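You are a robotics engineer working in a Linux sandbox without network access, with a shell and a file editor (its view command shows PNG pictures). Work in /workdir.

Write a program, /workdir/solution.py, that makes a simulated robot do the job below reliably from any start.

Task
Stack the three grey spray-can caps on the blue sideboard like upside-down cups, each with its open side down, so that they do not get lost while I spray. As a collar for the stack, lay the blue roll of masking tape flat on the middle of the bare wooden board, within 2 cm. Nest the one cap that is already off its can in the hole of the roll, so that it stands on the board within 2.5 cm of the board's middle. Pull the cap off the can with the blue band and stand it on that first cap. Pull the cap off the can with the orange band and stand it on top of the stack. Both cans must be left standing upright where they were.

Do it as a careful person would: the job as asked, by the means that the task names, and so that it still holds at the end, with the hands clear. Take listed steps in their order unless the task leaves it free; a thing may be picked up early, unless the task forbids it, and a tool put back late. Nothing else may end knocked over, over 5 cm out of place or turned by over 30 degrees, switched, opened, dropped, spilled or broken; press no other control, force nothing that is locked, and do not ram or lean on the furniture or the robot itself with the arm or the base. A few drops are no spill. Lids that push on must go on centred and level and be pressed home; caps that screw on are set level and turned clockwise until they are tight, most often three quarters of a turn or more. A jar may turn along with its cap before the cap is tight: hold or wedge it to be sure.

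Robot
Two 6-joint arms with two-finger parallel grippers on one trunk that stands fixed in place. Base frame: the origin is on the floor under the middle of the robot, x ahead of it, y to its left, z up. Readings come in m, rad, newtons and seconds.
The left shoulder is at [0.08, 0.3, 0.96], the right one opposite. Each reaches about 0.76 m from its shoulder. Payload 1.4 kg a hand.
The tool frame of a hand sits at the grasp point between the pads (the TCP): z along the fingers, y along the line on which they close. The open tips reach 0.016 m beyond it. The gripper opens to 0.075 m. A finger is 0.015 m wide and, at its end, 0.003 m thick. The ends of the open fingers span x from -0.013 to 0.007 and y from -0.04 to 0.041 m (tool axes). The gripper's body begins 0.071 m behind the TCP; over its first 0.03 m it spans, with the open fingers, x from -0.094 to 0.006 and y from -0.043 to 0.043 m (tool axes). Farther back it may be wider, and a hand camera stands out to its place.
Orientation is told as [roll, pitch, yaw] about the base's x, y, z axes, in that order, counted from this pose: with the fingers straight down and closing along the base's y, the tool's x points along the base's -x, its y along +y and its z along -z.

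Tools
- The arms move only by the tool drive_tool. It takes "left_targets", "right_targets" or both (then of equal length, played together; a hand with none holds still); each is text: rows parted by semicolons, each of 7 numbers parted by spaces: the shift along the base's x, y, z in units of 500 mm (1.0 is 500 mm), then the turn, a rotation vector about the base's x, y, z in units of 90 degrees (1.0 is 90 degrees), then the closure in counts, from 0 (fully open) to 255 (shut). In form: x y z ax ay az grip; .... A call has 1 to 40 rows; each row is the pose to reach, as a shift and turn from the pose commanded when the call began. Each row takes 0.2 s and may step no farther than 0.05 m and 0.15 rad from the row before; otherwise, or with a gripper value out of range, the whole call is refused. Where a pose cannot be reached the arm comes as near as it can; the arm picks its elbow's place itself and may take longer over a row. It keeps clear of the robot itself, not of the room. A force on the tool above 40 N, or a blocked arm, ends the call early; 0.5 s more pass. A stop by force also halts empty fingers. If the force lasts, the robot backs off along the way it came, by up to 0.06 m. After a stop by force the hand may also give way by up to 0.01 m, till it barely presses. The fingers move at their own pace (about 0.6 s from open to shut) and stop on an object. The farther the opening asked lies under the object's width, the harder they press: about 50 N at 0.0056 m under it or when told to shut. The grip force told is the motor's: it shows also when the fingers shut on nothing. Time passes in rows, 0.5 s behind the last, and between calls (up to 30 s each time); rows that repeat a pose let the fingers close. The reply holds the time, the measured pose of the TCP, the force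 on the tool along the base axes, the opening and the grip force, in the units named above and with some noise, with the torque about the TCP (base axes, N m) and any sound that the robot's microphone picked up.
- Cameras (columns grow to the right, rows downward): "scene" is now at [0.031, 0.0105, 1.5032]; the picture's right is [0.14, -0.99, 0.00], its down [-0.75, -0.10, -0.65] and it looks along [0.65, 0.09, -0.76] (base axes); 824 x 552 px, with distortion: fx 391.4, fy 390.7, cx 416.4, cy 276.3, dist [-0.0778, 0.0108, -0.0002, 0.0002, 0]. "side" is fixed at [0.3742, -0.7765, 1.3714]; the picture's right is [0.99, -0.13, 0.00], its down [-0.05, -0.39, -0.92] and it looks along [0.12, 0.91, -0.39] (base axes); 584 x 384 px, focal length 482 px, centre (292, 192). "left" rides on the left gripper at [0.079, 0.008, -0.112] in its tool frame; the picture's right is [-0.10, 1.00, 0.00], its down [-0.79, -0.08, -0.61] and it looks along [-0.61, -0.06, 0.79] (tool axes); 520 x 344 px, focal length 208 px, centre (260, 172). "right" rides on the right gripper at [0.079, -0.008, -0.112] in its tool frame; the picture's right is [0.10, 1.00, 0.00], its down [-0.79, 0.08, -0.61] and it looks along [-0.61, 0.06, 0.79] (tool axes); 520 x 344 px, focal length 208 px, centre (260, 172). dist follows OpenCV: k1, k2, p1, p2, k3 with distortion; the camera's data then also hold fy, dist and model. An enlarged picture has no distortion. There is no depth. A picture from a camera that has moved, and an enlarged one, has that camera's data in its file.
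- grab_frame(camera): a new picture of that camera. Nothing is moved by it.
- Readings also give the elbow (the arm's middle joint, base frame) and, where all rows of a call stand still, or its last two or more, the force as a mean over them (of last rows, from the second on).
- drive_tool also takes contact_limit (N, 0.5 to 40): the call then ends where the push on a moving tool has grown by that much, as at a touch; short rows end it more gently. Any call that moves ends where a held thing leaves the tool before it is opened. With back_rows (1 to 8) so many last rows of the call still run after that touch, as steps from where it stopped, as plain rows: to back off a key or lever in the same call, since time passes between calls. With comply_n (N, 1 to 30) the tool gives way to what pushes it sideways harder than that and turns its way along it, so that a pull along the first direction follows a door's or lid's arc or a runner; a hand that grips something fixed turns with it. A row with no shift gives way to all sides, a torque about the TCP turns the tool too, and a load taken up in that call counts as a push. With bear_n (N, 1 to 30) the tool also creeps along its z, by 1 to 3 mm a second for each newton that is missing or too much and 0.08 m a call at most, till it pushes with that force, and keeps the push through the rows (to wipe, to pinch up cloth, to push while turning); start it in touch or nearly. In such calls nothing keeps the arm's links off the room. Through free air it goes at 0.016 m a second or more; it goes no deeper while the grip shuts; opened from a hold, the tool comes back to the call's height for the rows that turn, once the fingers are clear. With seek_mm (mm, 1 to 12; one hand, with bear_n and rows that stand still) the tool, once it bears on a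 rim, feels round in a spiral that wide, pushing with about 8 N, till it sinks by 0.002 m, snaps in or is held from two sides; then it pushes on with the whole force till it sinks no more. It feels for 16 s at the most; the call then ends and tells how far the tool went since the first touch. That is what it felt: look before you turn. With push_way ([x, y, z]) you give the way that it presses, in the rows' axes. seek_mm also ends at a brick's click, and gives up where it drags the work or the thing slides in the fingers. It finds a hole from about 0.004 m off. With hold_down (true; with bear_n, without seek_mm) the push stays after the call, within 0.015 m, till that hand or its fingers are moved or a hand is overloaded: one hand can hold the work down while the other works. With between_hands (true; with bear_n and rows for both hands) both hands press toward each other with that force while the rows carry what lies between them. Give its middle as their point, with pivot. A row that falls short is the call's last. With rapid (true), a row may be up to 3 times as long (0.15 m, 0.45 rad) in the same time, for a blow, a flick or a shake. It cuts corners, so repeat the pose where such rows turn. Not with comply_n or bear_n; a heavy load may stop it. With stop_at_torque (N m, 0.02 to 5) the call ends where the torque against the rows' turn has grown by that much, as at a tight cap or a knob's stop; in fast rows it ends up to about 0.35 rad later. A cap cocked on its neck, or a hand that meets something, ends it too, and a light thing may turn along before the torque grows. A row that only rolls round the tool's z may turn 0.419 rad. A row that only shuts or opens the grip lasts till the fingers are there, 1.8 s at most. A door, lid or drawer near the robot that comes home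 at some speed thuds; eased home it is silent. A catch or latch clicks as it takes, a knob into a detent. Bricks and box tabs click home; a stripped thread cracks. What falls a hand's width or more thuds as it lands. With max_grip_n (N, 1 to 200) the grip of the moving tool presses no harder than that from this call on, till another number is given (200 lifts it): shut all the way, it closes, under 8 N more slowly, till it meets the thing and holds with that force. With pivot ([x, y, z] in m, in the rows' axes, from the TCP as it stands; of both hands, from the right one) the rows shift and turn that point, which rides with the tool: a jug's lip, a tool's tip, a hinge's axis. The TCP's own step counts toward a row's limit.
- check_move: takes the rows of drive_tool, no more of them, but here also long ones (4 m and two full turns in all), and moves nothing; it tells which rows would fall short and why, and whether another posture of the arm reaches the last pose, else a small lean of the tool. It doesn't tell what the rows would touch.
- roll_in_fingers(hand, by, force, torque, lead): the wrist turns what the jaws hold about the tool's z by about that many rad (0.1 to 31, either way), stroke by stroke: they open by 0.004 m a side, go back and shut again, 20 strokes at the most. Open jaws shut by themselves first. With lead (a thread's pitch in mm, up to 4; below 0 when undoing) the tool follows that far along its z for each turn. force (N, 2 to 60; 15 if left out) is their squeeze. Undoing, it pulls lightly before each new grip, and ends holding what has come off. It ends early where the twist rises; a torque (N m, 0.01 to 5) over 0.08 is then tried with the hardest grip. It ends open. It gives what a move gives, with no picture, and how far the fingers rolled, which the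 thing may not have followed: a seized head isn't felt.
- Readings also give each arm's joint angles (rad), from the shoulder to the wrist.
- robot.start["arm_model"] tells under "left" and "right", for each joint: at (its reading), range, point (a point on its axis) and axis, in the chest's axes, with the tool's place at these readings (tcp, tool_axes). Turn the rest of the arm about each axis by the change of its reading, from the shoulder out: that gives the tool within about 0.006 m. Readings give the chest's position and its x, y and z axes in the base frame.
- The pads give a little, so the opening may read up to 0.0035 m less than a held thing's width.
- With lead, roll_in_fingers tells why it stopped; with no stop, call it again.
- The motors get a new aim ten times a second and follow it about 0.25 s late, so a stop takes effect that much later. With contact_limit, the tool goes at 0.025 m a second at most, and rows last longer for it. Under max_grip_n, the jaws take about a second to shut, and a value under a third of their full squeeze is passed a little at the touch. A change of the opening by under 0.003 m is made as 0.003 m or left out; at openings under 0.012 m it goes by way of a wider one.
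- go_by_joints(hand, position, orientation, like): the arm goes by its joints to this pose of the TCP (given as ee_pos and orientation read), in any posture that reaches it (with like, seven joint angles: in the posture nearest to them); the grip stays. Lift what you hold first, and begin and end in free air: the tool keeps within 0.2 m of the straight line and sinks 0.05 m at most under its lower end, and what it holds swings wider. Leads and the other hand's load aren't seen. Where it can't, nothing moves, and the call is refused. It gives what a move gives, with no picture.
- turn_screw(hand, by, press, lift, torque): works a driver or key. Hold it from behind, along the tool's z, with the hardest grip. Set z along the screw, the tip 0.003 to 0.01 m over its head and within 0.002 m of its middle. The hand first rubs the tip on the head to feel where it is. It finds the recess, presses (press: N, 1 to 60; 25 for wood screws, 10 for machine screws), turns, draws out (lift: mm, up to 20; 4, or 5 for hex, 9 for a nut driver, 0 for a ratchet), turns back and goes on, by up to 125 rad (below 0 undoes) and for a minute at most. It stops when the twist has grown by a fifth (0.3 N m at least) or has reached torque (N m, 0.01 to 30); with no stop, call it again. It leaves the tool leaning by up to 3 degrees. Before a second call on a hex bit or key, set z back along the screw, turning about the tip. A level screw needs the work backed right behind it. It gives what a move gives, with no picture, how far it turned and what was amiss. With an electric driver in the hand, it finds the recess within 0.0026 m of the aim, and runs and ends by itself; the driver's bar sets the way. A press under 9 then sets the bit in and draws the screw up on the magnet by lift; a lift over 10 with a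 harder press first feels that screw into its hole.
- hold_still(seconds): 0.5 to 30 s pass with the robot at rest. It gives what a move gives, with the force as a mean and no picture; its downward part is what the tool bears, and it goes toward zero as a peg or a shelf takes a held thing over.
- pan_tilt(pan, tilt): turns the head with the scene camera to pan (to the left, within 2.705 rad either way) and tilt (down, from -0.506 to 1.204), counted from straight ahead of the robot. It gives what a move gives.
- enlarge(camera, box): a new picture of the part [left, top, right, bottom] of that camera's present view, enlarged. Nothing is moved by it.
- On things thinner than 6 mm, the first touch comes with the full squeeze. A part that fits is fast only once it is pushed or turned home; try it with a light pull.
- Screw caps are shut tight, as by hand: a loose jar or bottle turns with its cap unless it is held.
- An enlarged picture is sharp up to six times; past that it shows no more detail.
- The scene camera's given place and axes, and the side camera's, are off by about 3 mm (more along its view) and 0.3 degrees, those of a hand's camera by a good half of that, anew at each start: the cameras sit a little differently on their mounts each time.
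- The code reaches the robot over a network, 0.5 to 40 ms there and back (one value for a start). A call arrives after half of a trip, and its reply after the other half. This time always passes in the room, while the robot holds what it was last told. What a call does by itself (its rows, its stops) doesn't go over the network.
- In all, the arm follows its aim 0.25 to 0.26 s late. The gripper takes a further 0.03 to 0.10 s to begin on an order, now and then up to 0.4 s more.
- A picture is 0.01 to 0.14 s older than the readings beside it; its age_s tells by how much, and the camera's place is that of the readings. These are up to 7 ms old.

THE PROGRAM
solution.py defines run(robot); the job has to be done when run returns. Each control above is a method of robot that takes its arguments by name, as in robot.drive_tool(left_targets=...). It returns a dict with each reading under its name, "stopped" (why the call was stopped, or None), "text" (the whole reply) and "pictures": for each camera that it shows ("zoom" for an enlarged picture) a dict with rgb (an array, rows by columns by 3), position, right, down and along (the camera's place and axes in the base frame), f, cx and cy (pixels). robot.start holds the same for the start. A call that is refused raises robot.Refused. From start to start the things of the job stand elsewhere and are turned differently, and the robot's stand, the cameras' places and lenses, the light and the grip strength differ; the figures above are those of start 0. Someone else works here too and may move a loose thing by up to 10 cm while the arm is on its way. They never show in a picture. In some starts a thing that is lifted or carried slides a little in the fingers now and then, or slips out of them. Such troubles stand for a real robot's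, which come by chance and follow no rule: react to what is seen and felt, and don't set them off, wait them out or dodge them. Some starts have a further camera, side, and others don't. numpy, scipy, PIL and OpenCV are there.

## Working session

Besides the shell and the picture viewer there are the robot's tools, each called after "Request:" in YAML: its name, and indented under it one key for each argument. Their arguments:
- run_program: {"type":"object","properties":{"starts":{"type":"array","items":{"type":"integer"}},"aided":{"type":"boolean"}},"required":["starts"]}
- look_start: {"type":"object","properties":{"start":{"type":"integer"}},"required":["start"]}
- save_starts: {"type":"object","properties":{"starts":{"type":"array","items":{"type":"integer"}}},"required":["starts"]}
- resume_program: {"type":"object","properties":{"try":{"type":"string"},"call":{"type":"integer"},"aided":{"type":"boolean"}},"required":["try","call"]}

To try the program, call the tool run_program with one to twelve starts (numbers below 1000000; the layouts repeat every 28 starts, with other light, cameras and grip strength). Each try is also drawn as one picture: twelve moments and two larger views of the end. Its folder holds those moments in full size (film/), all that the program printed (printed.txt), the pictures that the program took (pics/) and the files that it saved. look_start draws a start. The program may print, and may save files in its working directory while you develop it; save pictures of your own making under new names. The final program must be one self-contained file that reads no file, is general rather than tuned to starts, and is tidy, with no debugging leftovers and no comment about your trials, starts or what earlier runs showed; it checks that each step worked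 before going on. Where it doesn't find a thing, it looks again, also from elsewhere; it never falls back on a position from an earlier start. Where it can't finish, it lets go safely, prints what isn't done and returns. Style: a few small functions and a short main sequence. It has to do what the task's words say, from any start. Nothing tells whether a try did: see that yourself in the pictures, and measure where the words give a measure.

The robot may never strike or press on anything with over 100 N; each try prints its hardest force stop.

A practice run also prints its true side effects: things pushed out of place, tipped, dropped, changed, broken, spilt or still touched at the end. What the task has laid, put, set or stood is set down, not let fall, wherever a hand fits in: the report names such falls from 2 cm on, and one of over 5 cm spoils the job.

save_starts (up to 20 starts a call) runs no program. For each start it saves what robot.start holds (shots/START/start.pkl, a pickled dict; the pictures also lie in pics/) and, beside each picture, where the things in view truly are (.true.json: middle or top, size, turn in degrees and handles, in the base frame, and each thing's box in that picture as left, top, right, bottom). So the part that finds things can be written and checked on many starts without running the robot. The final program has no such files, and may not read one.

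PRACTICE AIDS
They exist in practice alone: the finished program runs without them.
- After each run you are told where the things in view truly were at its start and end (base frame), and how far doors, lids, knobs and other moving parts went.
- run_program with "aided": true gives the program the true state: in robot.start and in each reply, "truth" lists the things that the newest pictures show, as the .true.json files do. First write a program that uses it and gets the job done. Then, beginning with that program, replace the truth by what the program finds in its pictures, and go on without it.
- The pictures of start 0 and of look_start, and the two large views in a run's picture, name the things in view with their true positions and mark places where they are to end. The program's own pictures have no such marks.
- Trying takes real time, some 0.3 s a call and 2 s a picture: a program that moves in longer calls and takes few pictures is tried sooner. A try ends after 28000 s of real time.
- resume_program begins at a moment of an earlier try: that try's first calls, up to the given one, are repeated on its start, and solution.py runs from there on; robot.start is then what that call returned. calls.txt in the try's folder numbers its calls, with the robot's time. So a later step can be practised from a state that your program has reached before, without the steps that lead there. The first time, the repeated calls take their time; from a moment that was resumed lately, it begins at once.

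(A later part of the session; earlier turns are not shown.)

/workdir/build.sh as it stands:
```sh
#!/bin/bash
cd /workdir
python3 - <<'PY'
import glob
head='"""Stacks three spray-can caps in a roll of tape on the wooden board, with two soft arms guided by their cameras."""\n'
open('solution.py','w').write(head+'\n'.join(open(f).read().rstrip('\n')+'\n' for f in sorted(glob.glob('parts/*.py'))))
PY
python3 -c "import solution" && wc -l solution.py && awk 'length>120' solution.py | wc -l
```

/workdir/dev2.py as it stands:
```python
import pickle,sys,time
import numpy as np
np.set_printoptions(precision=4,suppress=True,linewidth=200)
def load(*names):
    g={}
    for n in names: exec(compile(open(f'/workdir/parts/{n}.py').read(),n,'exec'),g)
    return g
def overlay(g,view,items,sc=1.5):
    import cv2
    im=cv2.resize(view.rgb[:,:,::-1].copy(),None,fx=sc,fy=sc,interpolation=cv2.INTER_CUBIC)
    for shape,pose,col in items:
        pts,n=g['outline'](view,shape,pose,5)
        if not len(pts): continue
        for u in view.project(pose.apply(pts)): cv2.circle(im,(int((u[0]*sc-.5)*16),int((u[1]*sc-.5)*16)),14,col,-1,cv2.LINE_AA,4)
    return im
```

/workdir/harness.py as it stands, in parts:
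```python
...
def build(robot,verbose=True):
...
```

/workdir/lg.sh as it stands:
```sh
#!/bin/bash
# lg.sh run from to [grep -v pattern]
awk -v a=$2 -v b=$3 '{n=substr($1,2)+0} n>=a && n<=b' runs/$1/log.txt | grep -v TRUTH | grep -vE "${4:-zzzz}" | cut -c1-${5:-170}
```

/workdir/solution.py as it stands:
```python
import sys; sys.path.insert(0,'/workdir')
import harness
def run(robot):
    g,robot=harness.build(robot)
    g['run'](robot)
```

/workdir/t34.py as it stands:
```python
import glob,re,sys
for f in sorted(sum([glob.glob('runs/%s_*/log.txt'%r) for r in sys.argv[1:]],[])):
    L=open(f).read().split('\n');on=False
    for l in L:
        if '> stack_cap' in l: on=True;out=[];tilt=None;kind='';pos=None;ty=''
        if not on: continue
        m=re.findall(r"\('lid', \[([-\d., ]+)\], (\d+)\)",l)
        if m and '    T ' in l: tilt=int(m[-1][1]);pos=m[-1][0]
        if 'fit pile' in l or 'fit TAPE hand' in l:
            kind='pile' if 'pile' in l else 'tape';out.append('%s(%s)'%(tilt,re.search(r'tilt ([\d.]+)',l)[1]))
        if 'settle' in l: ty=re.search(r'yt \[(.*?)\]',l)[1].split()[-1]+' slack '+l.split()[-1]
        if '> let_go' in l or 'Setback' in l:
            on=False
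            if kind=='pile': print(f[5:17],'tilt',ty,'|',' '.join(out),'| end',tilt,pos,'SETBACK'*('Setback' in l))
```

```bash
cd /workdir; python3 t34.py 049; grep -h "SEATED\|Not seated" runs/049_*/log.txt; for d in runs/049_*; do grep TRUTH $d/log.txt | tail -1 | grep -o "('lid'[^)]*)" | tr '\n' ' '; echo; done; ./lg.sh 049_start150 14 30 "    d " 200
```

```text
049_start145 tilt 73. slack 51 | 0(0.3) 1(0.2) 0(0.1) 1(0.1) | end 1 0.725, -0.077, 0.895 
049_start145 tilt 68. slack 22 | 3(0.5) 5(0.0) 4(0.0) 4(0.1) | end 3 0.727, -0.079, 0.95 
049_start150 tilt 71. slack 43 | 1(0.4) 0(0.3) 1(0.1) | end 1 0.696, -0.03, 0.896 
049_start150 tilt 76. slack 23 | 1(0.6) 1(0.0) 1(0.2) 1(0.1) | end 0 0.698, -0.029, 0.949 
049_start237 tilt 66. slack 35 | 3(0.3) 1(0.2) 0(0.1) 0(0.0) | end 1 0.692, -0.042, 0.895 
049_start237 tilt 76. slack 22 | 1(1.0) 0(0.1) 1(0.1) 1(0.1) | end 0 0.688, -0.041, 0.946 
049_start248 tilt 69. slack 34 | 0(0.2) 1(0.4) 1(0.1) 1(0.1) 1(0.0) | end 1 0.694, -0.05, 0.896 
049_start248 tilt 74. slack 28 | 1(0.6) 1(0.1) 1(0.1) | end 1 0.695, -0.051, 0.947 
049_start257 tilt 73. slack 51 | 1(0.6) 1(0.2) 1(0.2) | end 2 0.726, -0.078, 0.896 
049_start257 tilt 67. slack 24 | 2(1.5) 3(0.1) 2(0.1) 2(0.1) | end 1 0.725, -0.076, 0.947 
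049_start402 tilt 69. slack 46 | 0(0.5) 1(0.4) 0(0.2) | end 1 0.693, -0.031, 0.896 
049_start402 tilt 78. slack 20 | 0(3.7) 0(0.1) 0(0.1) 0(0.1) 0(0.1) 1(0.1) 0(0.1) | end 1 0.695, -0.033, 0.949 
#199 234s SEATED [-1.2 -2.4  1.7] 0.9
#325 393s SEATED [-1.   0.3 -0.3] 0.3
#498 618s SEATED [-0.7 -0.   3.3] 2.4
#192 292s SEATED [1.4 0.5 3.3] 0.2
#310 453s SEATED [-0.8 -0.4  0.9] 0.9
#469 643s SEATED [0.5 1.4 2. ] 0.3
#157 179s SEATED [-0.9 -0.4  0.5] 0.7
#310 361s SEATED [-1.  -0.3  0.4] 0.6
#452 524s SEATED [-0.8  0.4  0.7] 0.8
#132 161s SEATED [0.1 0.5 1.8] 0.3
#273 321s SEATED [-0.  -1.2  1.8] 0.4
#399 470s SEATED [-0.9 -0.6  1.1] 0.4
#183 218s SEATED [-2.5  0.5 -0.3] 0.9
#298 363s SEATED [-0.9 -0.2  0.7] 0.7
#487 595s SEATED [-0.8  1.2  1.5] 0.4
#189 246s SEATED [0.3 0.3 0.7] 0.8
#308 403s SEATED [-1.5 -0.   1.2] 1.0
#460 586s SEATED [-0.3  1.   3.3] 2.4
('lid', [0.726, -0.077, 0.844], 0) ('lid', [0.727, -0.081, 0.895], 0) ('lid', [0.728, -0.079, 0.947], 0) 
('lid', [0.696, -0.029, 0.844], 0) ('lid', [0.697, -0.03, 0.895], 0) ('lid', [0.698, -0.029, 0.947], 0) 
('lid', [0.689, -0.044, 0.844], 0) ('lid', [0.689, -0.042, 0.895], 0) ('lid', [0.688, -0.041, 0.947], 0) 
('lid', [0.695, -0.051, 0.844], 0) ('lid', [0.694, -0.05, 0.895], 0) ('lid', [0.694, -0.051, 0.947], 0) 
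('lid', [0.725, -0.077, 0.844], 0) ('lid', [0.725, -0.078, 0.895], 0) ('lid', [0.725, -0.076, 0.947], 0) 
('lid', [0.694, -0.029, 0.844], 0) ('lid', [0.693, -0.031, 0.895], 0) ('lid', [0.695, -0.033, 0.947], 0) 
#15 24s   fit TAPE hand [0.4743 0.0177 0.795 ] d [-8.4  3.8 -5. ] tilt 2.5 q 1.00
#15 24s   offsets l [-0.  -0.1 -0.5 -1.4  0.5  4.1]
#15 24s   route l [0.423 0.014 0.93 ] [ 0. 50.] n 26 cost 0.5 0.5 0.0 cpu 2.4
#17 33s   fit TAPE hand [0.4869 0.0137 0.8046] d [ 4.1 -0.2  4.6] tilt 1.5 q 1.00
#17 33s   offsets l [ 0.1  0.1 -0.6 -1.2  1.1  4.7]
#17 33s   route l [ 0.654 -0.008  0.93 ] [-27.  60.] n 12 cost 0.0 0.3 0.3 cpu 2.4
#19 39s   fit BOARD hand [ 0.7089 -0.037   0.8005] d [ 1.5 -1.7  0.5] tilt 0.5 q 1.00
#19 39s   offsets l [ 0.1  0.  -0.5 -1.2  1.1  4.9]
#19 39s > park left
#19 39s   route l [0.3  0.42 1.08] [27. 60.] n 28 cost 0.3 0.3 0.0 cpu 2.5
#20 48s   route r [ 0.435 -0.022  0.93 ] [37. 50.] n 25 cost 0.0 0.0 0.0 cpu 2.4
#22 56s   fit TAPE hand [0.47   0.0152 0.7914] d [-12.7   1.4  -8.6] tilt 4.0 q 1.00
#22 56s   offsets r [ 0.3 -0.3 -0.5 -0.8  1.4 -2.6]
#22 56s   route r [ 0.485 -0.046  0.93 ] [92. 50.] n 16 cost 0.0 0.0 0.0 cpu 2.4
#23 62s     T ('maskin', [0.538, 0.049, 0.812], 0)
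#24 62s   fit TAPE hand [0.5298 0.0227 0.8127] d [47.1  8.9 12.7] tilt 2.5 q 0.50
#24 62s   fit TAPE hand [0.5302 0.0235 0.8121] d [ 0.4  0.9 -0.6] tilt 0.4 q 0.53
#24 62s Setback: the right hand does not see the thing where it was.
#24 62s > park left
#24 62s > park right
#24 62s   route r [ 0.3  -0.42  1.08] [-27.  60.] n 32 cost 0.0 0.0 0.0 cpu 2.6
#28 74s   fit BOARD scene [ 0.712  -0.0333  0.7952] d [ 4.6  2.  -4.8] tilt 0.0 q 0.97
#29 74s   fit TAPE scene [0.5459 0.051  0.7998] d [ 0.9 -4.  -0.2] tilt 0.0 q 1.00
#30 74s   fit CAP_TOP scene [0.5352 0.0537 0.7999] d [-10.5   2.7  -0.1] tilt 0.0 q 0.47
#30 74s   fit CAP_TOP scene [0.545  0.0493 0.8512] d [-0.7 -1.7 -0. ] tilt 0.0 q 0.15
#30 74s   fit CAP_TOP scene [0.5382 0.037  0.9023] d [ -7.5 -14.   -0.1] tilt 0.0 q 0.20
```

```bash
cd /workdir; cat > stub_seat.py <<'E'
import sys; sys.path.insert(0,'/workdir')
import harness
def run(robot):
    g,robot=harness.build(robot)
    real=g['is_seated'];veto=[1,0, 1,1,1,0, 1,1,0]
    def is_seated(arm,foot):
        ok=real(arm,foot)
        return ok and not (veto and veto.pop(0))
    g['is_seated']=is_seated
    g['run'](robot)
E
cp stub_seat.py solution.py
```

```text
(no output)
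```

Request:
run_program:
  starts: [248,257]
  aided: true

```text
start 248: the program ran to its end; ended at 730 s after 663 calls; force stops 0; side effects: none; picture: runs/050_start248/film.png
truly, at the start (base frame, m): masking tape middle [0.491, 0.142, 0.812], turned 115.0 degrees; bare sample board middle [0.698, -0.053, 0.809], turned 68.0 degrees; lid middle [0.46, -0.062, 0.826], turned 90.0 degrees; spray can middle [0.478, 0.286, 0.889], turned -48.0 degrees; lid middle [0.478, 0.286, 0.973], turned -48.0 degrees; spray can middle [0.462, -0.182, 0.889], turned 158.0 degrees; lid middle [0.462, -0.182, 0.973], turned 158.0 degrees; dial middle [0.47, 0.418, 0.848], turned to 0.0 degrees (shut 0.0, open 355.0); kitchen timer middle [0.47, 0.418, 0.817], turned 90.0 degrees; hand vacuum power button middle [0.556, -0.442, 0.952], slid to -0.0 (shut 0.0, open 0.002); hand vacuum middle [0.57, -0.521, 0.876], turned 100.0 degrees; top sideboard drawer middle [0.524, -0.15, 0.63], slid to 0.0 (shut 0.0, open 0.308); kitchen scale middle [0.66, 0.368, 0.809], turned 90.0 degrees
truly, at the end (base frame, m): masking tape middle [0.693, -0.051, 0.83], turned 91.0 degrees; bare sample board middle [0.698, -0.053, 0.809], turned 68.0 degrees; lid middle [0.693, -0.051, 0.844], turned 72.0 degrees; spray can middle [0.478, 0.288, 0.889], turned -48.0 degrees; lid middle [0.692, -0.052, 0.895], turned -158.0 degrees; spray can middle [0.461, -0.187, 0.889], turned 156.0 degrees; lid middle [0.696, -0.054, 0.947], turned -117.0 degrees; dial middle [0.47, 0.418, 0.848], turned to 0.0 degrees (shut 0.0, open 355.0); hand vacuum power button middle [0.556, -0.442, 0.952], slid to -0.0 (shut 0.0, open 0.002); kitchen timer middle [0.47, 0.418,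 0.817], turned 90.0 degrees; hand vacuum middle [0.57, -0.521, 0.876], turned 100.0 degrees; kitchen scale middle [0.66, 0.368, 0.809], turned 90.0 degrees
truly, parts that move: dial turns from 0 (shut) to 355 (open) degrees: 0 at the start, 0 to 0 on the way, 0 at the end; hand vacuum power button slides from 0 (shut) to 2 (open) mm: -0 at the start, -0 to -0 on the way, -0 at the end; top sideboard drawer slides from 0 (shut) to 308 (open) mm: 0 at the start, 0 to 0 on the way, 0 at the end; kitchen scale tare button slides from 0 (shut) to 2 (open) mm: -0 at the start, -0 to -0 on the way, -0 at the end; left sideboard door turns from 0 (shut) to 108 (open) degrees: 0 at the start, 0 to 0 on the way, 0 at the end
#397 Setback: the cap does not sit centred and upright.
#663 The caps are stacked in the roll and both cans are in their places.

start 257: the program ran to its end; ended at 863 s after 719 calls; force stops 0; side effects: none; picture: runs/050_start257/film.png
truly, at the start (base frame, m): masking tape middle [0.445, 0.148, 0.812], turned 115.0 degrees; bare sample board middle [0.731, -0.073, 0.809], turned 101.0 degrees; lid middle [0.503, -0.03, 0.826], turned 90.0 degrees; spray can middle [0.472, 0.29, 0.889], turned 139.0 degrees; lid middle [0.472, 0.29, 0.973], turned 139.0 degrees; spray can middle [0.527, -0.163, 0.889], turned -160.0 degrees; lid middle [0.527, -0.163, 0.973], turned -160.0 degrees; hand vacuum middle [0.57, -0.521, 0.876], turned 100.0 degrees; top sideboard drawer middle [0.524, -0.15, 0.63], slid to 0.0 (shut 0.0, open 0.308); kitchen scale middle [0.703, 0.4, 0.809], turned 90.0 degrees
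truly, at the end (base frame, m): masking tape middle [0.726, -0.075, 0.83], turned 61.0 degrees; bare sample board middle [0.731, -0.073, 0.809], turned 101.0 degrees; lid middle [0.725, -0.074, 0.844], turned 77.0 degrees; spray can middle [0.472, 0.292, 0.889], turned 139.0 degrees; lid middle [0.723, -0.075, 0.895], turned 30.0 degrees; spray can middle [0.524, -0.165, 0.889], turned -161.0 degrees; lid middle [0.723, -0.073, 0.947], turned -29.0 degrees; hand vacuum power button middle [0.556, -0.442, 0.952], slid to -0.0 (shut 0.0, open 0.002); dial middle [0.513, 0.45, 0.848], turned to 0.0 degrees (shut 0.0, open 355.0); kitchen timer middle [0.513, 0.45, 0.817], turned 90.0 degrees; hand vacuum middle [0.57, -0.521, 0.876], turned 100.0 degrees
truly, parts that move: top sideboard drawer slides from 0 (shut) to 308 (open) mm: 0 at the start, 0 to 0 on the way, 0 at the end; dial turns from 0 (shut) to 355 (open) degrees: 0 at the start, 0 to 0 on the way, 0 at the end; hand vacuum power button slides from 0 (shut) to 2 (open) mm: -0 at the start, -0 to -0 on the way, -0 at the end; left sideboard door turns from 0 (shut) to 108 (open) degrees: 0 at the start, 0 to 0 on the way, 0 at the end; kitchen scale tare button slides from 0 (shut) to 2 (open) mm: -0 at the start, -0 to -0 on the way, -0 at the end
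#368 Setback: the cap does not sit centred and upright.
#719 The caps are stacked in the roll and both cans are in their places.
```

```bash
cd /workdir; python3 t34.py 050; grep -h "SEATED\|Not seated\|Setback" runs/050_*/log.txt; for d in runs/050_*; do grep TRUTH $d/log.txt | tail -1 | grep -o "('lid'[^)]*)" | tr '\n' ' '; echo; done
```

```text
050_start248 tilt 69. slack 37 | 1(0.3) 0(0.5) 1(0.2) 0(0.0) 1(0.1) 0(0.0) 0(0.0) 0(0.0) 1(0.1) | end 0 0.692, -0.051, 0.911 SETBACK
050_start248 tilt 62. slack 24 | 1(0.6) 0(0.1) 0(0.0) | end 0 0.693, -0.052, 0.895 
050_start248 tilt 74. slack 24 | 1(0.5) 0(0.1) 1(0.1) 1(0.1) 1(0.1) 1(0.1) 1(0.1) 2(0.1) 2(0.1) 1(0.1) 2(0.0) | end 2 0.697, -0.054, 0.947 
050_start257 tilt 72. slack 48 | 1(0.5) 1(0.2) 1(0.1) 1(0.0) 1(0.0) 1(0.0) 1(0.1) | end 2 0.726, -0.075, 0.911 SETBACK
050_start257 tilt 65. slack 24 | 1(0.4) 1(0.1) 0(0.0) 1(0.0) 1(0.0) | end 1 0.723, -0.075, 0.897 
050_start257 tilt 68. slack 23 | 2(1.1) 3(0.0) 2(0.0) 3(0.1) 1(0.1) 1(0.1) 1(0.0) 2(0.1) | end 1 0.723, -0.073, 0.947 
#159 190s SEATED [-1.4 -0.5  0.1] 0.4
#199 219s SEATED [-0.3  0.3  0.9] 0.2
#334 385s SEATED [-0.7 -1.5  1. ] 0.7
#376 413s SEATED [-1.2 -0.1  0.9] 0.7
#394 425s SEATED [-1.2  0.3  0.9] 0.6
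#397 427s Setback: the cap does not sit centred and upright.
#465 508s SEATED [1.5 0.1 0.7] 0.8
#618 689s SEATED [-0.1  0.2  1.3] 0.5
#644 705s SEATED [-0.4  0.4  0.6] 0.6
#653 711s SEATED [ 1.9 -1.2  1.1] 0.2
#171 220s SEATED [ 0.7 -0.5  0.2] 0.5
#202 241s SEATED [-1.8 -1.  -1.1] 1.0
#322 395s SEATED [-0.4  1.2  1.1] 0.2
#350 414s SEATED [ 0.1 -1.3  1. ] 0.3
#365 424s SEATED [-0.2 -1.6  0.1] 0.6
#368 427s Setback: the cap does not sit centred and upright.
#452 523s SEATED [-0.6 -1.   1.6] 0.3
#631 771s SEATED [-1.9 -0.4 -0.1] 0.4
#642 778s SEATED [-1.4 -0.1  1. ] 0.1
#664 792s SEATED [-0.7 -0.1  0.7] 0.9
('lid', [0.693, -0.051, 0.844], 0) ('lid', [0.692, -0.052, 0.895], 0) ('lid', [0.696, -0.054, 0.947], 0) 
('lid', [0.725, -0.074, 0.844], 0) ('lid', [0.723, -0.075, 0.895], 0) ('lid', [0.723, -0.073, 0.947], 0) 
```

```bash
cd /workdir; ./build.sh; cp solution.py good_051.py; cp -r parts parts_v7; diff good_043.py solution.py | grep -c '^[<>]'; python3 -m pyflakes solution.py 2>&1 | head -5
```

```text
1453 solution.py
0
68
python3.13: No module named pyflakes
```

Request:
run_program:
  starts: [570,565,584,573,560,562,568,576,579,581,583,586]

```text
start 570: the program ran to its end; ended at 803 s after 589 calls; force stops 0; side effects: none; picture: runs/051_start570/film.png
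truly, at the start (base frame, m): masking tape middle [0.475, 0.014, 0.812], turned -90.0 degrees; bare sample board middle [0.699, -0.035, 0.809], turned 73.0 degrees; lid middle [0.46, -0.093, 0.826], turned 90.0 degrees; spray can middle [0.417, 0.182, 0.889], turned 137.0 degrees; lid middle [0.417, 0.182, 0.973], turned 137.0 degrees; spray can middle [0.412, -0.185, 0.889], turned 65.0 degrees; lid middle [0.412, -0.185, 0.973], turned 65.0 degrees; dial middle [0.47, 0.387, 0.848], turned to 0.0 degrees (shut 0.0, open 355.0); kitchen timer middle [0.47, 0.387, 0.817], turned 90.0 degrees; kitchen scale middle [0.66, 0.337, 0.809], turned 90.0 degrees; top sideboard drawer middle [0.524, -0.25, 0.63], slid to 0.0 (shut 0.0, open 0.308); hand vacuum middle [0.57, -0.621, 0.876], turned 100.0 degrees; kitchen scale tare button middle [0.746, 0.392, 0.819], slid to -0.0 (shut 0.0, open 0.002)
truly, at the end (base frame, m): masking tape middle [0.694, -0.028, 0.83], turned 64.0 degrees; bare sample board middle [0.699, -0.035, 0.809], turned 72.0 degrees; lid middle [0.692, -0.029, 0.844], turned 74.0 degrees; spray can middle [0.411, 0.178, 0.889], turned 137.0 degrees; lid middle [0.694, -0.029, 0.895], turned -34.0 degrees; spray can middle [0.409, -0.175, 0.889], turned 114.0 degrees; lid middle [0.693, -0.028, 0.947], turned -103.0 degrees; dial middle [0.47, 0.387, 0.848], turned to 0.0 degrees (shut 0.0, open 355.0); hand vacuum power button middle [0.556, -0.542, 0.952], slid to -0.0 (shut 0.0, open 0.002); kitchen timer middle [0.47, 0.387, 0.817], turned 90.0 degrees; hand vacuum middle [0.57, -0.621, 0.876], turned 100.0 degrees
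truly, parts that move: dial turns from 0 (shut) to 355 (open) degrees: 0 at the start, 0 to 0 on the way, 0 at the end; top sideboard drawer slides from 0 (shut) to 308 (open) mm: 0 at the start, 0 to 0 on the way, 0 at the end; kitchen scale tare button slides from 0 (shut) to 2 (open) mm: -0 at the start, -0 to -0 on the way, -0 at the end; hand vacuum power button slides from 0 (shut) to 2 (open) mm: -0 at the start, -0 to -0 on the way, -0 at the end; left sideboard door turns from 0 (shut) to 108 (open) degrees: 0 at the start, 0 to 0 on the way, 0 at the end
Setback: stopped in row 8 (right hand): the held thing left the tool; the commanded pose is now the measured one.
Setback: the can has slid in the fingers.
The caps are stacked in the roll and both cans are in their places.

start 565: the program ran to its end; ended at 687 s after 564 calls; force stops 0; side effects: none; picture: runs/051_start565/film.png
truly, at the start (base frame, m): masking tape middle [0.445, 0.148, 0.812], turned 115.0 degrees; bare sample board middle [0.731, -0.073, 0.809], turned 101.0 degrees; lid middle [0.503, -0.03, 0.826], turned 90.0 degrees; spray can middle [0.472, 0.29, 0.889], turned 139.0 degrees; lid middle [0.472, 0.29, 0.973], turned 139.0 degrees; spray can middle [0.527, -0.163, 0.889], turned -160.0 degrees; lid middle [0.527, -0.163, 0.973], turned -160.0 degrees; hand vacuum middle [0.57, -0.521, 0.876], turned 100.0 degrees; dial middle [0.513, 0.45, 0.848], turned to 0.0 degrees (shut 0.0, open 355.0); kitchen timer middle [0.513, 0.45, 0.817], turned 90.0 degrees; top sideboard drawer middle [0.524, -0.15, 0.63], slid to 0.0 (shut 0.0, open 0.308); kitchen scale middle [0.703, 0.4, 0.809], turned 90.0 degrees
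truly, at the end (base frame, m): masking tape middle [0.727, -0.074, 0.83], turned 61.0 degrees; bare sample board middle [0.731, -0.073, 0.809], turned 101.0 degrees; lid middle [0.727, -0.075, 0.844], turned 77.0 degrees; spray can middle [0.471, 0.292, 0.889], turned 139.0 degrees; lid middle [0.726, -0.077, 0.895], turned 29.0 degrees; spray can middle [0.514, -0.16, 0.889], turned -160.0 degrees; lid middle [0.726, -0.075, 0.947], turned -30.0 degrees; hand vacuum power button middle [0.556, -0.442, 0.952], slid to -0.0 (shut 0.0, open 0.002); dial middle [0.513, 0.45, 0.848], turned to 0.0 degrees (shut 0.0, open 355.0); kitchen timer middle [0.513, 0.45, 0.817], turned 90.0 degrees; hand vacuum middle [0.57, -0.521, 0.876], turned 100.0 degrees
truly, parts that move: dial turns from 0 (shut) to 355 (open) degrees: 0 at the start, 0 to 0 on the way, 0 at the end; top sideboard drawer slides from 0 (shut) to 308 (open) mm: 0 at the start, 0 to 0 on the way, 0 at the end; hand vacuum power button slides from 0 (shut) to 2 (open) mm: -0 at the start, -0 to -0 on the way, -0 at the end; left sideboard door turns from 0 (shut) to 108 (open) degrees: 0 at the start, 0 to 0 on the way, 0 at the end; kitchen scale tare button slides from 0 (shut) to 2 (open) mm: -0 at the start, -0 to -0 on the way, -0 at the end
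The caps are stacked in the roll and both cans are in their places.

start 584: the program ran to its end; ended at 519 s after 435 calls; force stops 0; side effects: none; picture: runs/051_start584/film.png
truly, at the start (base frame, m): masking tape middle [0.491, 0.142, 0.812], turned 115.0 degrees; bare sample board middle [0.698, -0.053, 0.809], turned 68.0 degrees; lid middle [0.46, -0.062, 0.826], turned 90.0 degrees; spray can middle [0.478, 0.286, 0.889], turned -48.0 degrees; lid middle [0.478, 0.286, 0.973], turned -48.0 degrees; spray can middle [0.462, -0.182, 0.889], turned 158.0 degrees; lid middle [0.462, -0.182, 0.973], turned 158.0 degrees; dial middle [0.47, 0.418, 0.848], turned to 0.0 degrees (shut 0.0, open 355.0); kitchen timer middle [0.47, 0.418, 0.817], turned 90.0 degrees; hand vacuum power button middle [0.556, -0.442, 0.952], slid to -0.0 (shut 0.0, open 0.002); hand vacuum middle [0.57, -0.521, 0.876], turned 100.0 degrees; top sideboard drawer middle [0.524, -0.15, 0.63], slid to 0.0 (shut 0.0, open 0.308); kitchen scale middle [0.66, 0.368, 0.809], turned 90.0 degrees
truly, at the end (base frame, m): masking tape middle [0.694, -0.052, 0.83], turned 92.0 degrees; bare sample board middle [0.698, -0.053, 0.809], turned 68.0 degrees; lid middle [0.694, -0.052, 0.844], turned 72.0 degrees; spray can middle [0.476, 0.287, 0.889], turned -48.0 degrees; lid middle [0.694, -0.053, 0.895], turned -175.0 degrees; spray can middle [0.462, -0.182, 0.889], turned 158.0 degrees; lid middle [0.694, -0.056, 0.947], turned -119.0 degrees; dial middle [0.47, 0.418, 0.848], turned to 0.0 degrees (shut 0.0, open 355.0); hand vacuum power button middle [0.556, -0.442, 0.952], slid to -0.0 (shut 0.0, open 0.002); kitchen timer middle [0.47, 0.418, 0.817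], turned 90.0 degrees; hand vacuum middle [0.57, -0.521, 0.876], turned 100.0 degrees; kitchen scale middle [0.66, 0.368, 0.809], turned 90.0 degrees
truly, parts that move: dial turns from 0 (shut) to 355 (open) degrees: 0 at the start, 0 to 0 on the way, 0 at the end; hand vacuum power button slides from 0 (shut) to 2 (open) mm: -0 at the start, -0 to -0 on the way, -0 at the end; top sideboard drawer slides from 0 (shut) to 308 (open) mm: 0 at the start, 0 to 0 on the way, 0 at the end; kitchen scale tare button slides from 0 (shut) to 2 (open) mm: -0 at the start, -0 to -0 on the way, -0 at the end; left sideboard door turns from 0 (shut) to 108 (open) degrees: 0 at the start, 0 to 0 on the way, 0 at the end
The caps are stacked in the roll and both cans are in their places.

start 573: the program ran to its end; ended at 519 s after 424 calls; force stops 0; side effects: none; picture: runs/051_start573/film.png
truly, at the start (base frame, m): masking tape middle [0.463, 0.042, 0.812], turned 106.0 degrees; bare sample board middle [0.699, -0.045, 0.809], turned -71.0 degrees; lid middle [0.46, -0.076, 0.826], turned 90.0 degrees; spray can middle [0.494, 0.275, 0.889], turned 101.0 degrees; lid middle [0.494, 0.275, 0.973], turned 101.0 degrees; spray can middle [0.517, -0.191, 0.889], turned -38.0 degrees; lid middle [0.517, -0.191, 0.973], turned -38.0 degrees; dial middle [0.47, 0.404, 0.848], turned to 0.0 degrees (shut 0.0, open 355.0); kitchen timer middle [0.47, 0.404, 0.817], turned 90.0 degrees; hand vacuum power button middle [0.556, -0.442, 0.952], slid to -0.0 (shut 0.0, open 0.002); hand vacuum middle [0.57, -0.521, 0.876], turned 100.0 degrees; top sideboard drawer middle [0.524, -0.15, 0.63], slid to 0.0 (shut 0.0, open 0.308); kitchen scale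 middle [0.66, 0.354, 0.809], turned 90.0 degrees
truly, at the end (base frame, m): masking tape middle [0.692, -0.042, 0.83], turned 103.0 degrees; bare sample board middle [0.699, -0.045, 0.809], turned -71.0 degrees; lid middle [0.691, -0.039, 0.844], turned 73.0 degrees; spray can middle [0.495, 0.272, 0.889], turned 100.0 degrees; lid middle [0.692, -0.04, 0.895], turned -87.0 degrees; spray can middle [0.516, -0.19, 0.889], turned -38.0 degrees; lid middle [0.692, -0.038, 0.947], turned 116.0 degrees; hand vacuum power button middle [0.556, -0.442, 0.952], slid to -0.0 (shut 0.0, open 0.002); dial middle [0.47, 0.404, 0.848], turned to 0.0 degrees (shut 0.0, open 355.0); kitchen timer middle [0.47, 0.404, 0.817], turned 90.0 degrees; hand vacuum middle [0.57, -0.521, 0.876], turned 100.0 degrees
truly, parts that move: dial turns from 0 (shut) to 355 (open) degrees: 0 at the start, 0 to 0 on the way, 0 at the end; hand vacuum power button slides from 0 (shut) to 2 (open) mm: -0 at the start, -0 to -0 on the way, -0 at the end; top sideboard drawer slides from 0 (shut) to 308 (open) mm: 0 at the start, 0 to 0 on the way, 0 at the end; kitchen scale tare button slides from 0 (shut) to 2 (open) mm: -0 at the start, -0 to -0 on the way, -0 at the end
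The caps are stacked in the roll and both cans are in their places.

start 560: the program ran to its end; ended at 515 s after 421 calls; force stops 0; side effects: none; picture: runs/051_start560/film.png
truly, at the start (base frame, m): masking tape middle [0.41, 0.242, 0.812], turned -73.0 degrees; bare sample board middle [0.649, -0.065, 0.809], turned -98.0 degrees; lid middle [0.44, -0.03, 0.826], turned 90.0 degrees; spray can middle [0.568, 0.252, 0.889], turned -36.0 degrees; lid middle [0.568, 0.252, 0.973], turned -36.0 degrees; spray can middle [0.551, -0.222, 0.889], turned 77.0 degrees; lid middle [0.551, -0.222, 0.973], turned 77.0 degrees; dial middle [0.45, 0.45, 0.848], turned to 0.0 degrees (shut 0.0, open 355.0); kitchen timer middle [0.45, 0.45, 0.817], turned 90.0 degrees; kitchen scale middle [0.64, 0.4, 0.809], turned 90.0 degrees; hand vacuum middle [0.52, -0.521, 0.876], turned 100.0 degrees; top sideboard drawer middle [0.474, -0.15, 0.63], slid to 0.0 (shut 0.0, open 0.308)
truly, at the end (base frame, m): masking tape middle [0.653, -0.065, 0.83], turned -107.0 degrees; bare sample board middle [0.649, -0.065, 0.809], turned -99.0 degrees; lid middle [0.652, -0.064, 0.844], turned 77.0 degrees; spray can middle [0.568, 0.249, 0.889], turned -35.0 degrees; lid middle [0.654, -0.065, 0.895], turned 161.0 degrees; spray can middle [0.55, -0.221, 0.889], turned 77.0 degrees; lid middle [0.654, -0.064, 0.947], turned -157.0 degrees; hand vacuum power button middle [0.506, -0.442, 0.952], slid to -0.0 (shut 0.0, open 0.002); dial middle [0.45, 0.45, 0.848], turned to 0.0 degrees (shut 0.0, open 355.0); kitchen timer middle [0.45, 0.45, 0.817], turned 90.0 degrees; hand vacuum middle [0.52, -0.521, 0.876], turned 100.0 degrees; kitchen scale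 middle [0.64, 0.4, 0.809], turned 90.0 degrees
truly, parts that move: dial turns from 0 (shut) to 355 (open) degrees: 0 at the start, 0 to 0 on the way, 0 at the end; top sideboard drawer slides from 0 (shut) to 308 (open) mm: 0 at the start, 0 to 0 on the way, 0 at the end; hand vacuum power button slides from 0 (shut) to 2 (open) mm: -0 at the start, -0 to -0 on the way, -0 at the end; kitchen scale tare button slides from 0 (shut) to 2 (open) mm: -0 at the start, -0 to -0 on the way, -0 at the end; left sideboard door turns from 0 (shut) to 108 (open) degrees: 0 at the start, 0 to 0 on the way, 0 at the end
The caps are stacked in the roll and both cans are in their places.

start 562: the program ran to its end; ended at 519 s after 447 calls; force stops 0; side effects: none; picture: runs/051_start562/film.png
truly, at the start (base frame, m): masking tape middle [0.393, 0.141, 0.812], turned -116.0 degrees; bare sample board middle [0.625, -0.028, 0.809], turned -175.0 degrees; lid middle [0.456, -0.03, 0.826], turned 90.0 degrees; spray can middle [0.542, 0.22, 0.889], turned 155.0 degrees; lid middle [0.542, 0.22, 0.973], turned 155.0 degrees; spray can middle [0.402, -0.178, 0.889], turned 166.0 degrees; lid middle [0.402, -0.178, 0.973], turned 166.0 degrees; dial middle [0.466, 0.45, 0.848], turned to 0.0 degrees (shut 0.0, open 355.0); kitchen timer middle [0.466, 0.45, 0.817], turned 90.0 degrees; hand vacuum middle [0.52, -0.521, 0.876], turned 100.0 degrees; kitchen scale middle [0.656, 0.4, 0.809], turned 90.0 degrees; top sideboard drawer middle [0.474, -0.15, 0.63], slid to 0.0 (shut 0.0, open 0.308)
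truly, at the end (base frame, m): masking tape middle [0.629, -0.025, 0.83], turned -117.0 degrees; bare sample board middle [0.625, -0.028, 0.809], turned -175.0 degrees; lid middle [0.629, -0.025, 0.844], turned 100.0 degrees; spray can middle [0.543, 0.22, 0.889], turned 156.0 degrees; lid middle [0.628, -0.025, 0.895], turned -24.0 degrees; spray can middle [0.405, -0.178, 0.889], turned 167.0 degrees; lid middle [0.628, -0.025, 0.947], turned -101.0 degrees; hand vacuum power button middle [0.506, -0.442, 0.952], slid to -0.0 (shut 0.0, open 0.002); dial middle [0.466, 0.45, 0.848], turned to 0.0 degrees (shut 0.0, open 355.0); kitchen timer middle [0.466, 0.45, 0.817], turned 90.0 degrees; hand vacuum middle [0.52, -0.521, 0.876], turned 100.0 degrees; kitchen scale middle [0.656, 0.4, 0.809], turned 90.0 degrees
truly, parts that move: dial turns from 0 (shut) to 355 (open) degrees: 0 at the start, 0 to 0 on the way, 0 at the end; top sideboard drawer slides from 0 (shut) to 308 (open) mm: 0 at the start, 0 to 0 on the way, 0 at the end; hand vacuum power button slides from 0 (shut) to 2 (open) mm: -0 at the start, -0 to -0 on the way, -0 at the end; left sideboard door turns from 0 (shut) to 108 (open) degrees: 0 at the start, 0 to 0 on the way, 0 at the end; kitchen scale tare button slides from 0 (shut) to 2 (open) mm: -0 at the start, -0 to -0 on the way, -0 at the end
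The caps are stacked in the roll and both cans are in their places.

start 568: the program ran to its end; ended at 545 s after 443 calls; force stops 0; side effects: none; picture: runs/051_start568/film.png
truly, at the start (base frame, m): masking tape middle [0.446, 0.061, 0.812], turned 180.0 degrees; bare sample board middle [0.683, 0.104, 0.809], turned 57.0 degrees; lid middle [0.46, -0.097, 0.826], turned 90.0 degrees; spray can middle [0.411, 0.205, 0.889], turned 178.0 degrees; lid middle [0.411, 0.205, 0.973], turned 178.0 degrees; spray can middle [0.483, -0.228, 0.889], turned 30.0 degrees; lid middle [0.483, -0.228, 0.973], turned 30.0 degrees; dial middle [0.47, 0.383, 0.848], turned to 0.0 degrees (shut 0.0, open 355.0); kitchen timer middle [0.47, 0.383, 0.817], turned 90.0 degrees; kitchen scale middle [0.66, 0.333, 0.809], turned 90.0 degrees; kitchen scale tare button middle [0.746, 0.388, 0.819], slid to -0.0 (shut 0.0, open 0.002); hand vacuum middle [0.57, -0.521, 0.876], turned 100.0 degrees; top sideboard drawer middle [0.524, -0.15, 0.63], slid to 0.0 (shut 0.0, open 0.308)
truly, at the end (base frame, m): masking tape middle [0.679, 0.105, 0.83], turned -175.0 degrees; bare sample board middle [0.683, 0.104, 0.809], turned 57.0 degrees; lid middle [0.679, 0.105, 0.844], turned 122.0 degrees; spray can middle [0.413, 0.203, 0.889], turned 179.0 degrees; lid middle [0.679, 0.107, 0.895], turned 52.0 degrees; spray can middle [0.484, -0.229, 0.889], turned 30.0 degrees; lid middle [0.68, 0.107, 0.947], turned 133.0 degrees; hand vacuum power button middle [0.556, -0.442, 0.952], slid to -0.0 (shut 0.0, open 0.002); dial middle [0.47, 0.383, 0.848], turned to 0.0 degrees (shut 0.0, open 355.0); kitchen timer middle [0.47, 0.383, 0.817], turned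 90.0 degrees; hand vacuum middle [0.57, -0.521, 0.876], turned 100.0 degrees
truly, parts that move: dial turns from 0 (shut) to 355 (open) degrees: 0 at the start, 0 to 0 on the way, 0 at the end; kitchen scale tare button slides from 0 (shut) to 2 (open) mm: -0 at the start, -0 to -0 on the way, -0 at the end; top sideboard drawer slides from 0 (shut) to 308 (open) mm: 0 at the start, 0 to 0 on the way, 0 at the end; hand vacuum power button slides from 0 (shut) to 2 (open) mm: -0 at the start, -0 to -0 on the way, -0 at the end
The caps are stacked in the roll and both cans are in their places.

start 576: the program ran to its end; ended at 528 s after 426 calls; force stops 0; side effects: none; picture: runs/051_start576/film.png
truly, at the start (base frame, m): masking tape middle [0.371, 0.1, 0.812], turned 90.0 degrees; bare sample board middle [0.639, -0.023, 0.809], turned -85.0 degrees; lid middle [0.361, -0.03, 0.826], turned 90.0 degrees; spray can middle [0.389, 0.296, 0.889], turned 156.0 degrees; lid middle [0.389, 0.296, 0.973], turned 156.0 degrees; spray can middle [0.387, -0.172, 0.889], turned -43.0 degrees; lid middle [0.387, -0.172, 0.973], turned -43.0 degrees; dial middle [0.371, 0.45, 0.848], turned to 0.0 degrees (shut 0.0, open 355.0); kitchen timer middle [0.371, 0.45, 0.817], turned 90.0 degrees; kitchen scale middle [0.561, 0.4, 0.809], turned 90.0 degrees; hand vacuum middle [0.52, -0.521, 0.876], turned 100.0 degrees; kitchen scale tare button middle [0.647, 0.455, 0.819], slid to -0.0 (shut 0.0, open 0.002); top sideboard drawer middle [0.474, -0.15, 0.63], slid to 0.0 (shut 0.0, open 0.308)
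truly, at the end (base frame, m): masking tape middle [0.642, -0.021, 0.83], turned 66.0 degrees; bare sample board middle [0.639, -0.023, 0.809], turned -85.0 degrees; lid middle [0.643, -0.021, 0.844], turned 110.0 degrees; spray can middle [0.389, 0.289, 0.889], turned 154.0 degrees; lid middle [0.644, -0.02, 0.895], turned -36.0 degrees; spray can middle [0.386, -0.173, 0.889], turned -43.0 degrees; lid middle [0.647, -0.015, 0.947], turned -142.0 degrees; dial middle [0.371, 0.45, 0.848], turned to 0.0 degrees (shut 0.0, open 355.0); hand vacuum power button middle [0.506, -0.442, 0.952], slid to -0.0 (shut 0.0, open 0.002); kitchen timer middle [0.371, 0.45, 0.817], turned 90.0 degrees; hand vacuum middle [0.52, -0.521, 0.876], turned 100.0 degrees; kitchen scale middle [0.561, 0.4, 0.809], turned 90.0 degrees; kitchen scale tare button middle [0.647, 0.455, 0.819], slid to -0.0 (shut 0.0, open 0.002)
truly, parts that move: dial turns from 0 (shut) to 355 (open) degrees: 0 at the start, 0 to 0 on the way, 0 at the end; kitchen scale tare button slides from 0 (shut) to 2 (open) mm: -0 at the start, -0 to -0 on the way, -0 at the end; top sideboard drawer slides from 0 (shut) to 308 (open) mm: 0 at the start, 0 to 0 on the way, 0 at the end; hand vacuum power button slides from 0 (shut) to 2 (open) mm: -0 at the start, -0 to -0 on the way, -0 at the end; left sideboard door turns from 0 (shut) to 108 (open) degrees: 0 at the start, 0 to 0 on the way, 0 at the end
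The caps are stacked in the roll and both cans are in their places.

start 579: the program ran to its end; ended at 483 s after 355 calls; force stops 0; side effects: spray paint/cap was dropped, not set down; picture: runs/051_start579/film.png
truly, at the start (base frame, m): masking tape middle [0.449, 0.122, 0.812], turned 170.0 degrees; bare sample board middle [0.675, 0.045, 0.809], turned -3.0 degrees; lid middle [0.46, -0.024, 0.826], turned 90.0 degrees; spray can middle [0.625, 0.198, 0.889], turned 167.0 degrees; lid middle [0.625, 0.198, 0.973], turned 167.0 degrees; spray can middle [0.41, -0.174, 0.889], turned 162.0 degrees; lid middle [0.41, -0.174, 0.973], turned 162.0 degrees; dial middle [0.47, 0.456, 0.848], turned to 0.0 degrees (shut 0.0, open 355.0); hand vacuum middle [0.57, -0.421, 0.876], turned 100.0 degrees; kitchen timer middle [0.47, 0.456, 0.817], turned 90.0 degrees; kitchen scale middle [0.66, 0.406, 0.809], turned 90.0 degrees; top sideboard drawer middle [0.524, -0.05, 0.63], slid to 0.0 (shut 0.0, open 0.308)
truly, at the end (base frame, m): masking tape middle [0.673, 0.042, 0.83], turned 151.0 degrees; bare sample board middle [0.675, 0.045, 0.809], turned -3.0 degrees; lid middle [0.675, 0.041, 0.844], turned 105.0 degrees; spray can middle [0.623, 0.197, 0.889], turned 166.0 degrees; lid middle [0.526, -0.072, 0.833], turned 83.0 degrees; spray can middle [0.41, -0.174, 0.889], turned 162.0 degrees; lid middle [0.41, -0.174, 0.973], turned 162.0 degrees; dial middle [0.47, 0.456, 0.848], turned to 0.0 degrees (shut 0.0, open 355.0); hand vacuum power button middle [0.556, -0.342, 0.952], slid to -0.0 (shut 0.0, open 0.002); kitchen timer middle [0.47, 0.456, 0.817], turned 90.0 degrees; hand vacuum middle [0.57, -0.421, 0.876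], turned 100.0 degrees; kitchen scale middle [0.66, 0.406, 0.809], turned 90.0 degrees
truly, parts that move: dial turns from 0 (shut) to 355 (open) degrees: 0 at the start, 0 to 0 on the way, 0 at the end; top sideboard drawer slides from 0 (shut) to 308 (open) mm: 0 at the start, 0 to 0 on the way, 0 at the end; hand vacuum power button slides from 0 (shut) to 2 (open) mm: -0 at the start, -0 to -0 on the way, -0 at the end; kitchen scale tare button slides from 0 (shut) to 2 (open) mm: -0 at the start, -0 to -0 on the way, -0 at the end
Setback: the thing has turned in the right hand.
Setback: not all caps were found.
Setback: the left hand does not see the thing where it was.
Setback: the left hand does not see the thing where it was.
Setback: not all caps were found.
Setback: the left hand does not see the thing where it was.
Setback: the left hand does not see the thing where it was.
Setback: not all caps were found.
Setback: the left hand does not see the thing where it was.
The job is not done: a loose cap is not stacked.

start 581: the program ran to its end; ended at 518 s after 453 calls; force stops 0; side effects: none; picture: runs/051_start581/film.png
truly, at the start (base frame, m): masking tape middle [0.411, 0.204, 0.812], turned -15.0 degrees; bare sample board middle [0.648, 0.063, 0.809], turned -108.0 degrees; lid middle [0.41, 0.01, 0.826], turned 90.0 degrees; spray can middle [0.543, 0.246, 0.889], turned 112.0 degrees; lid middle [0.543, 0.246, 0.973], turned 112.0 degrees; spray can middle [0.429, -0.082, 0.889], turned -104.0 degrees; lid middle [0.429, -0.082, 0.973], turned -104.0 degrees; dial middle [0.42, 0.49, 0.848], turned to 0.0 degrees (shut 0.0, open 355.0); kitchen timer middle [0.42, 0.49, 0.817], turned 90.0 degrees; kitchen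 scale middle [0.61, 0.44, 0.809], turned 90.0 degrees; hand vacuum middle [0.52, -0.521, 0.876], turned 100.0 degrees; top sideboard drawer middle [0.474, -0.15, 0.63], slid to 0.0 (shut 0.0, open 0.308); kitchen scale tare button middle [0.696, 0.495, 0.819], slid to -0.0 (shut 0.0, open 0.002)
truly, at the end (base frame, m): masking tape middle [0.653, 0.06, 0.83], turned -33.0 degrees; bare sample board middle [0.648, 0.063, 0.809], turned -108.0 degrees; lid middle [0.65, 0.062, 0.844], turned 108.0 degrees; spray can middle [0.542, 0.248, 0.889], turned 113.0 degrees; lid middle [0.648, 0.063, 0.895], turned -9.0 degrees; spray can middle [0.43, -0.081, 0.889], turned -103.0 degrees; lid middle [0.648, 0.063, 0.947], turned -12.0 degrees; hand vacuum power button middle [0.506, -0.442, 0.952], slid to -0.0 (shut 0.0, open 0.002); dial middle [0.42, 0.49, 0.848], turned to 0.0 degrees (shut 0.0, open 355.0); kitchen timer middle [0.42, 0.49, 0.817], turned 90.0 degrees; hand vacuum middle [0.52, -0.521, 0.876], turned 100.0 degrees; kitchen scale middle [0.61, 0.44, 0.809], turned 90.0 degrees
truly, parts that move: dial turns from 0 (shut) to 355 (open) degrees: 0 at the start, 0 to 0 on the way, 0 at the end; top sideboard drawer slides from 0 (shut) to 308 (open) mm: 0 at the start, 0 to 0 on the way, 0 at the end; kitchen scale tare button slides from 0 (shut) to 2 (open) mm: -0 at the start, -0 to -0 on the way, -0 at the end; hand vacuum power button slides from 0 (shut) to 2 (open) mm: -0 at the start, -0 to -0 on the way, -0 at the end; left sideboard door turns from 0 (shut) to 108 (open) degrees: 0 at the start, 0 to 0 on the way, 0 at the end
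The caps are stacked in the roll and both cans are in their places.

start 583: the program ran to its end; ended at 513 s after 426 calls; force stops 0; side effects: none; picture: runs/051_start583/film.png
truly, at the start (base frame, m): masking tape middle [0.421, 0.1, 0.812], turned 90.0 degrees; bare sample board middle [0.663, 0.027, 0.809], turned -9.0 degrees; lid middle [0.411, -0.03, 0.826], turned 90.0 degrees; spray can middle [0.541, 0.211, 0.889], turned 23.0 degrees; lid middle [0.541, 0.211, 0.973], turned 23.0 degrees; spray can middle [0.529, -0.199, 0.889], turned 41.0 degrees; lid middle [0.529, -0.199, 0.973], turned 41.0 degrees; dial middle [0.421, 0.45, 0.848], turned to 0.0 degrees (shut 0.0, open 355.0); kitchen timer middle [0.421, 0.45, 0.817], turned 90.0 degrees; hand vacuum power button middle [0.556, -0.442, 0.952], slid to -0.0 (shut 0.0, open 0.002); kitchen scale middle [0.611, 0.4, 0.809], turned 90.0 degrees; hand vacuum middle [0.57, -0.521, 0.876], turned 100.0 degrees; top sideboard drawer middle [0.524, -0.15, 0.63], slid to 0.0 (shut 0.0, open 0.308); kitchen scale tare button middle [0.697, 0.455, 0.819], slid to -0.0 (shut 0.0, open 0.002)
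truly, at the end (base frame, m): masking tape middle [0.664, 0.027, 0.83], turned 110.0 degrees; bare sample board middle [0.663, 0.027, 0.809], turned -9.0 degrees; lid middle [0.663, 0.028, 0.844], turned 109.0 degrees; spray can middle [0.542, 0.21, 0.889], turned 23.0 degrees; lid middle [0.663, 0.031, 0.895], turned -82.0 degrees; spray can middle [0.53, -0.198, 0.889], turned 41.0 degrees; lid middle [0.665, 0.033, 0.947], turned 160.0 degrees; dial middle [0.421, 0.45, 0.848], turned to 0.0 degrees (shut 0.0, open 355.0); kitchen timer middle [0.421, 0.45, 0.817], turned 90.0 degrees; hand vacuum power button middle [0.556, -0.442, 0.952], slid to -0.0 (shut 0.0, open 0.002); hand vacuum middle [0.57, -0.521, 0.876], turned 100.0 degrees; kitchen scale middle [0.611, 0.4, 0.809], turned 90.0 degrees
truly, parts that move: dial turns from 0 (shut) to 355 (open) degrees: 0 at the start, 0 to 0 on the way, 0 at the end; hand vacuum power button slides from 0 (shut) to 2 (open) mm: -0 at the start, -0 to -0 on the way, -0 at the end; top sideboard drawer slides from 0 (shut) to 308 (open) mm: 0 at the start, 0 to 0 on the way, 0 at the end; kitchen scale tare button slides from 0 (shut) to 2 (open) mm: -0 at the start, -0 to -0 on the way, -0 at the end; left sideboard door turns from 0 (shut) to 108 (open) degrees: 0 at the start, 0 to 0 on the way, 0 at the end
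The caps are stacked in the roll and both cans are in their places.

start 586: the program ran to its end; ended at 536 s after 445 calls; force stops 0; side effects: none; picture: runs/051_start586/film.png
truly, at the start (base frame, m): masking tape middle [0.45, -0.02, 0.812], turned 143.0 degrees; bare sample board middle [0.655, -0.143, 0.809], turned -54.0 degrees; lid middle [0.46, -0.172, 0.826], turned 90.0 degrees; spray can middle [0.423, 0.132, 0.889], turned 28.0 degrees; lid middle [0.423, 0.132, 0.973], turned 28.0 degrees; spray can middle [0.437, -0.309, 0.889], turned -158.0 degrees; lid middle [0.437, -0.309, 0.973], turned -158.0 degrees; dial middle [0.47, 0.308, 0.848], turned to 0.0 degrees (shut 0.0, open 355.0); kitchen timer middle [0.47, 0.308, 0.817], turned 90.0 degrees; kitchen scale middle [0.66, 0.258, 0.809], turned 90.0 degrees; hand vacuum power button middle [0.556, -0.492, 0.952], slid to -0.0 (shut 0.0, open 0.002); top sideboard drawer middle [0.524, -0.2, 0.63], slid to 0.0 (shut 0.0, open 0.308); hand vacuum middle [0.57, -0.571, 0.876], turned 100.0 degrees; kitchen scale tare button middle [0.746, 0.313, 0.819], slid to -0.0 (shut 0.0, open 0.002)
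truly, at the end (base frame, m): masking tape middle [0.658, -0.143, 0.83], turned 105.0 degrees; bare sample board middle [0.655, -0.143, 0.809], turned -54.0 degrees; lid middle [0.658, -0.144, 0.844], turned 87.0 degrees; spray can middle [0.424, 0.127, 0.889], turned 26.0 degrees; lid middle [0.656, -0.145, 0.895], turned -147.0 degrees; spray can middle [0.438, -0.303, 0.889], turned -157.0 degrees; lid middle [0.658, -0.144, 0.947], turned -19.0 degrees; hand vacuum power button middle [0.556, -0.492, 0.952], slid to -0.0 (shut 0.0, open 0.002); dial middle [0.47, 0.308, 0.848], turned to 0.0 degrees (shut 0.0, open 355.0); kitchen timer middle [0.47, 0.308, 0.817], turned 90.0 degrees; hand vacuum middle [0.57, -0.571, 0.876], turned 100.0 degrees
truly, parts that move: dial turns from 0 (shut) to 355 (open) degrees: 0 at the start, 0 to 0 on the way, 0 at the end; hand vacuum power button slides from 0 (shut) to 2 (open) mm: -0 at the start, -0 to -0 on the way, -0 at the end; top sideboard drawer slides from 0 (shut) to 308 (open) mm: 0 at the start, 0 to 0 on the way, 0 at the end; kitchen scale tare button slides from 0 (shut) to 2 (open) mm: -0 at the start, -0 to -0 on the way, -0 at the end
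The caps are stacked in the roll and both cans are in their places.
```

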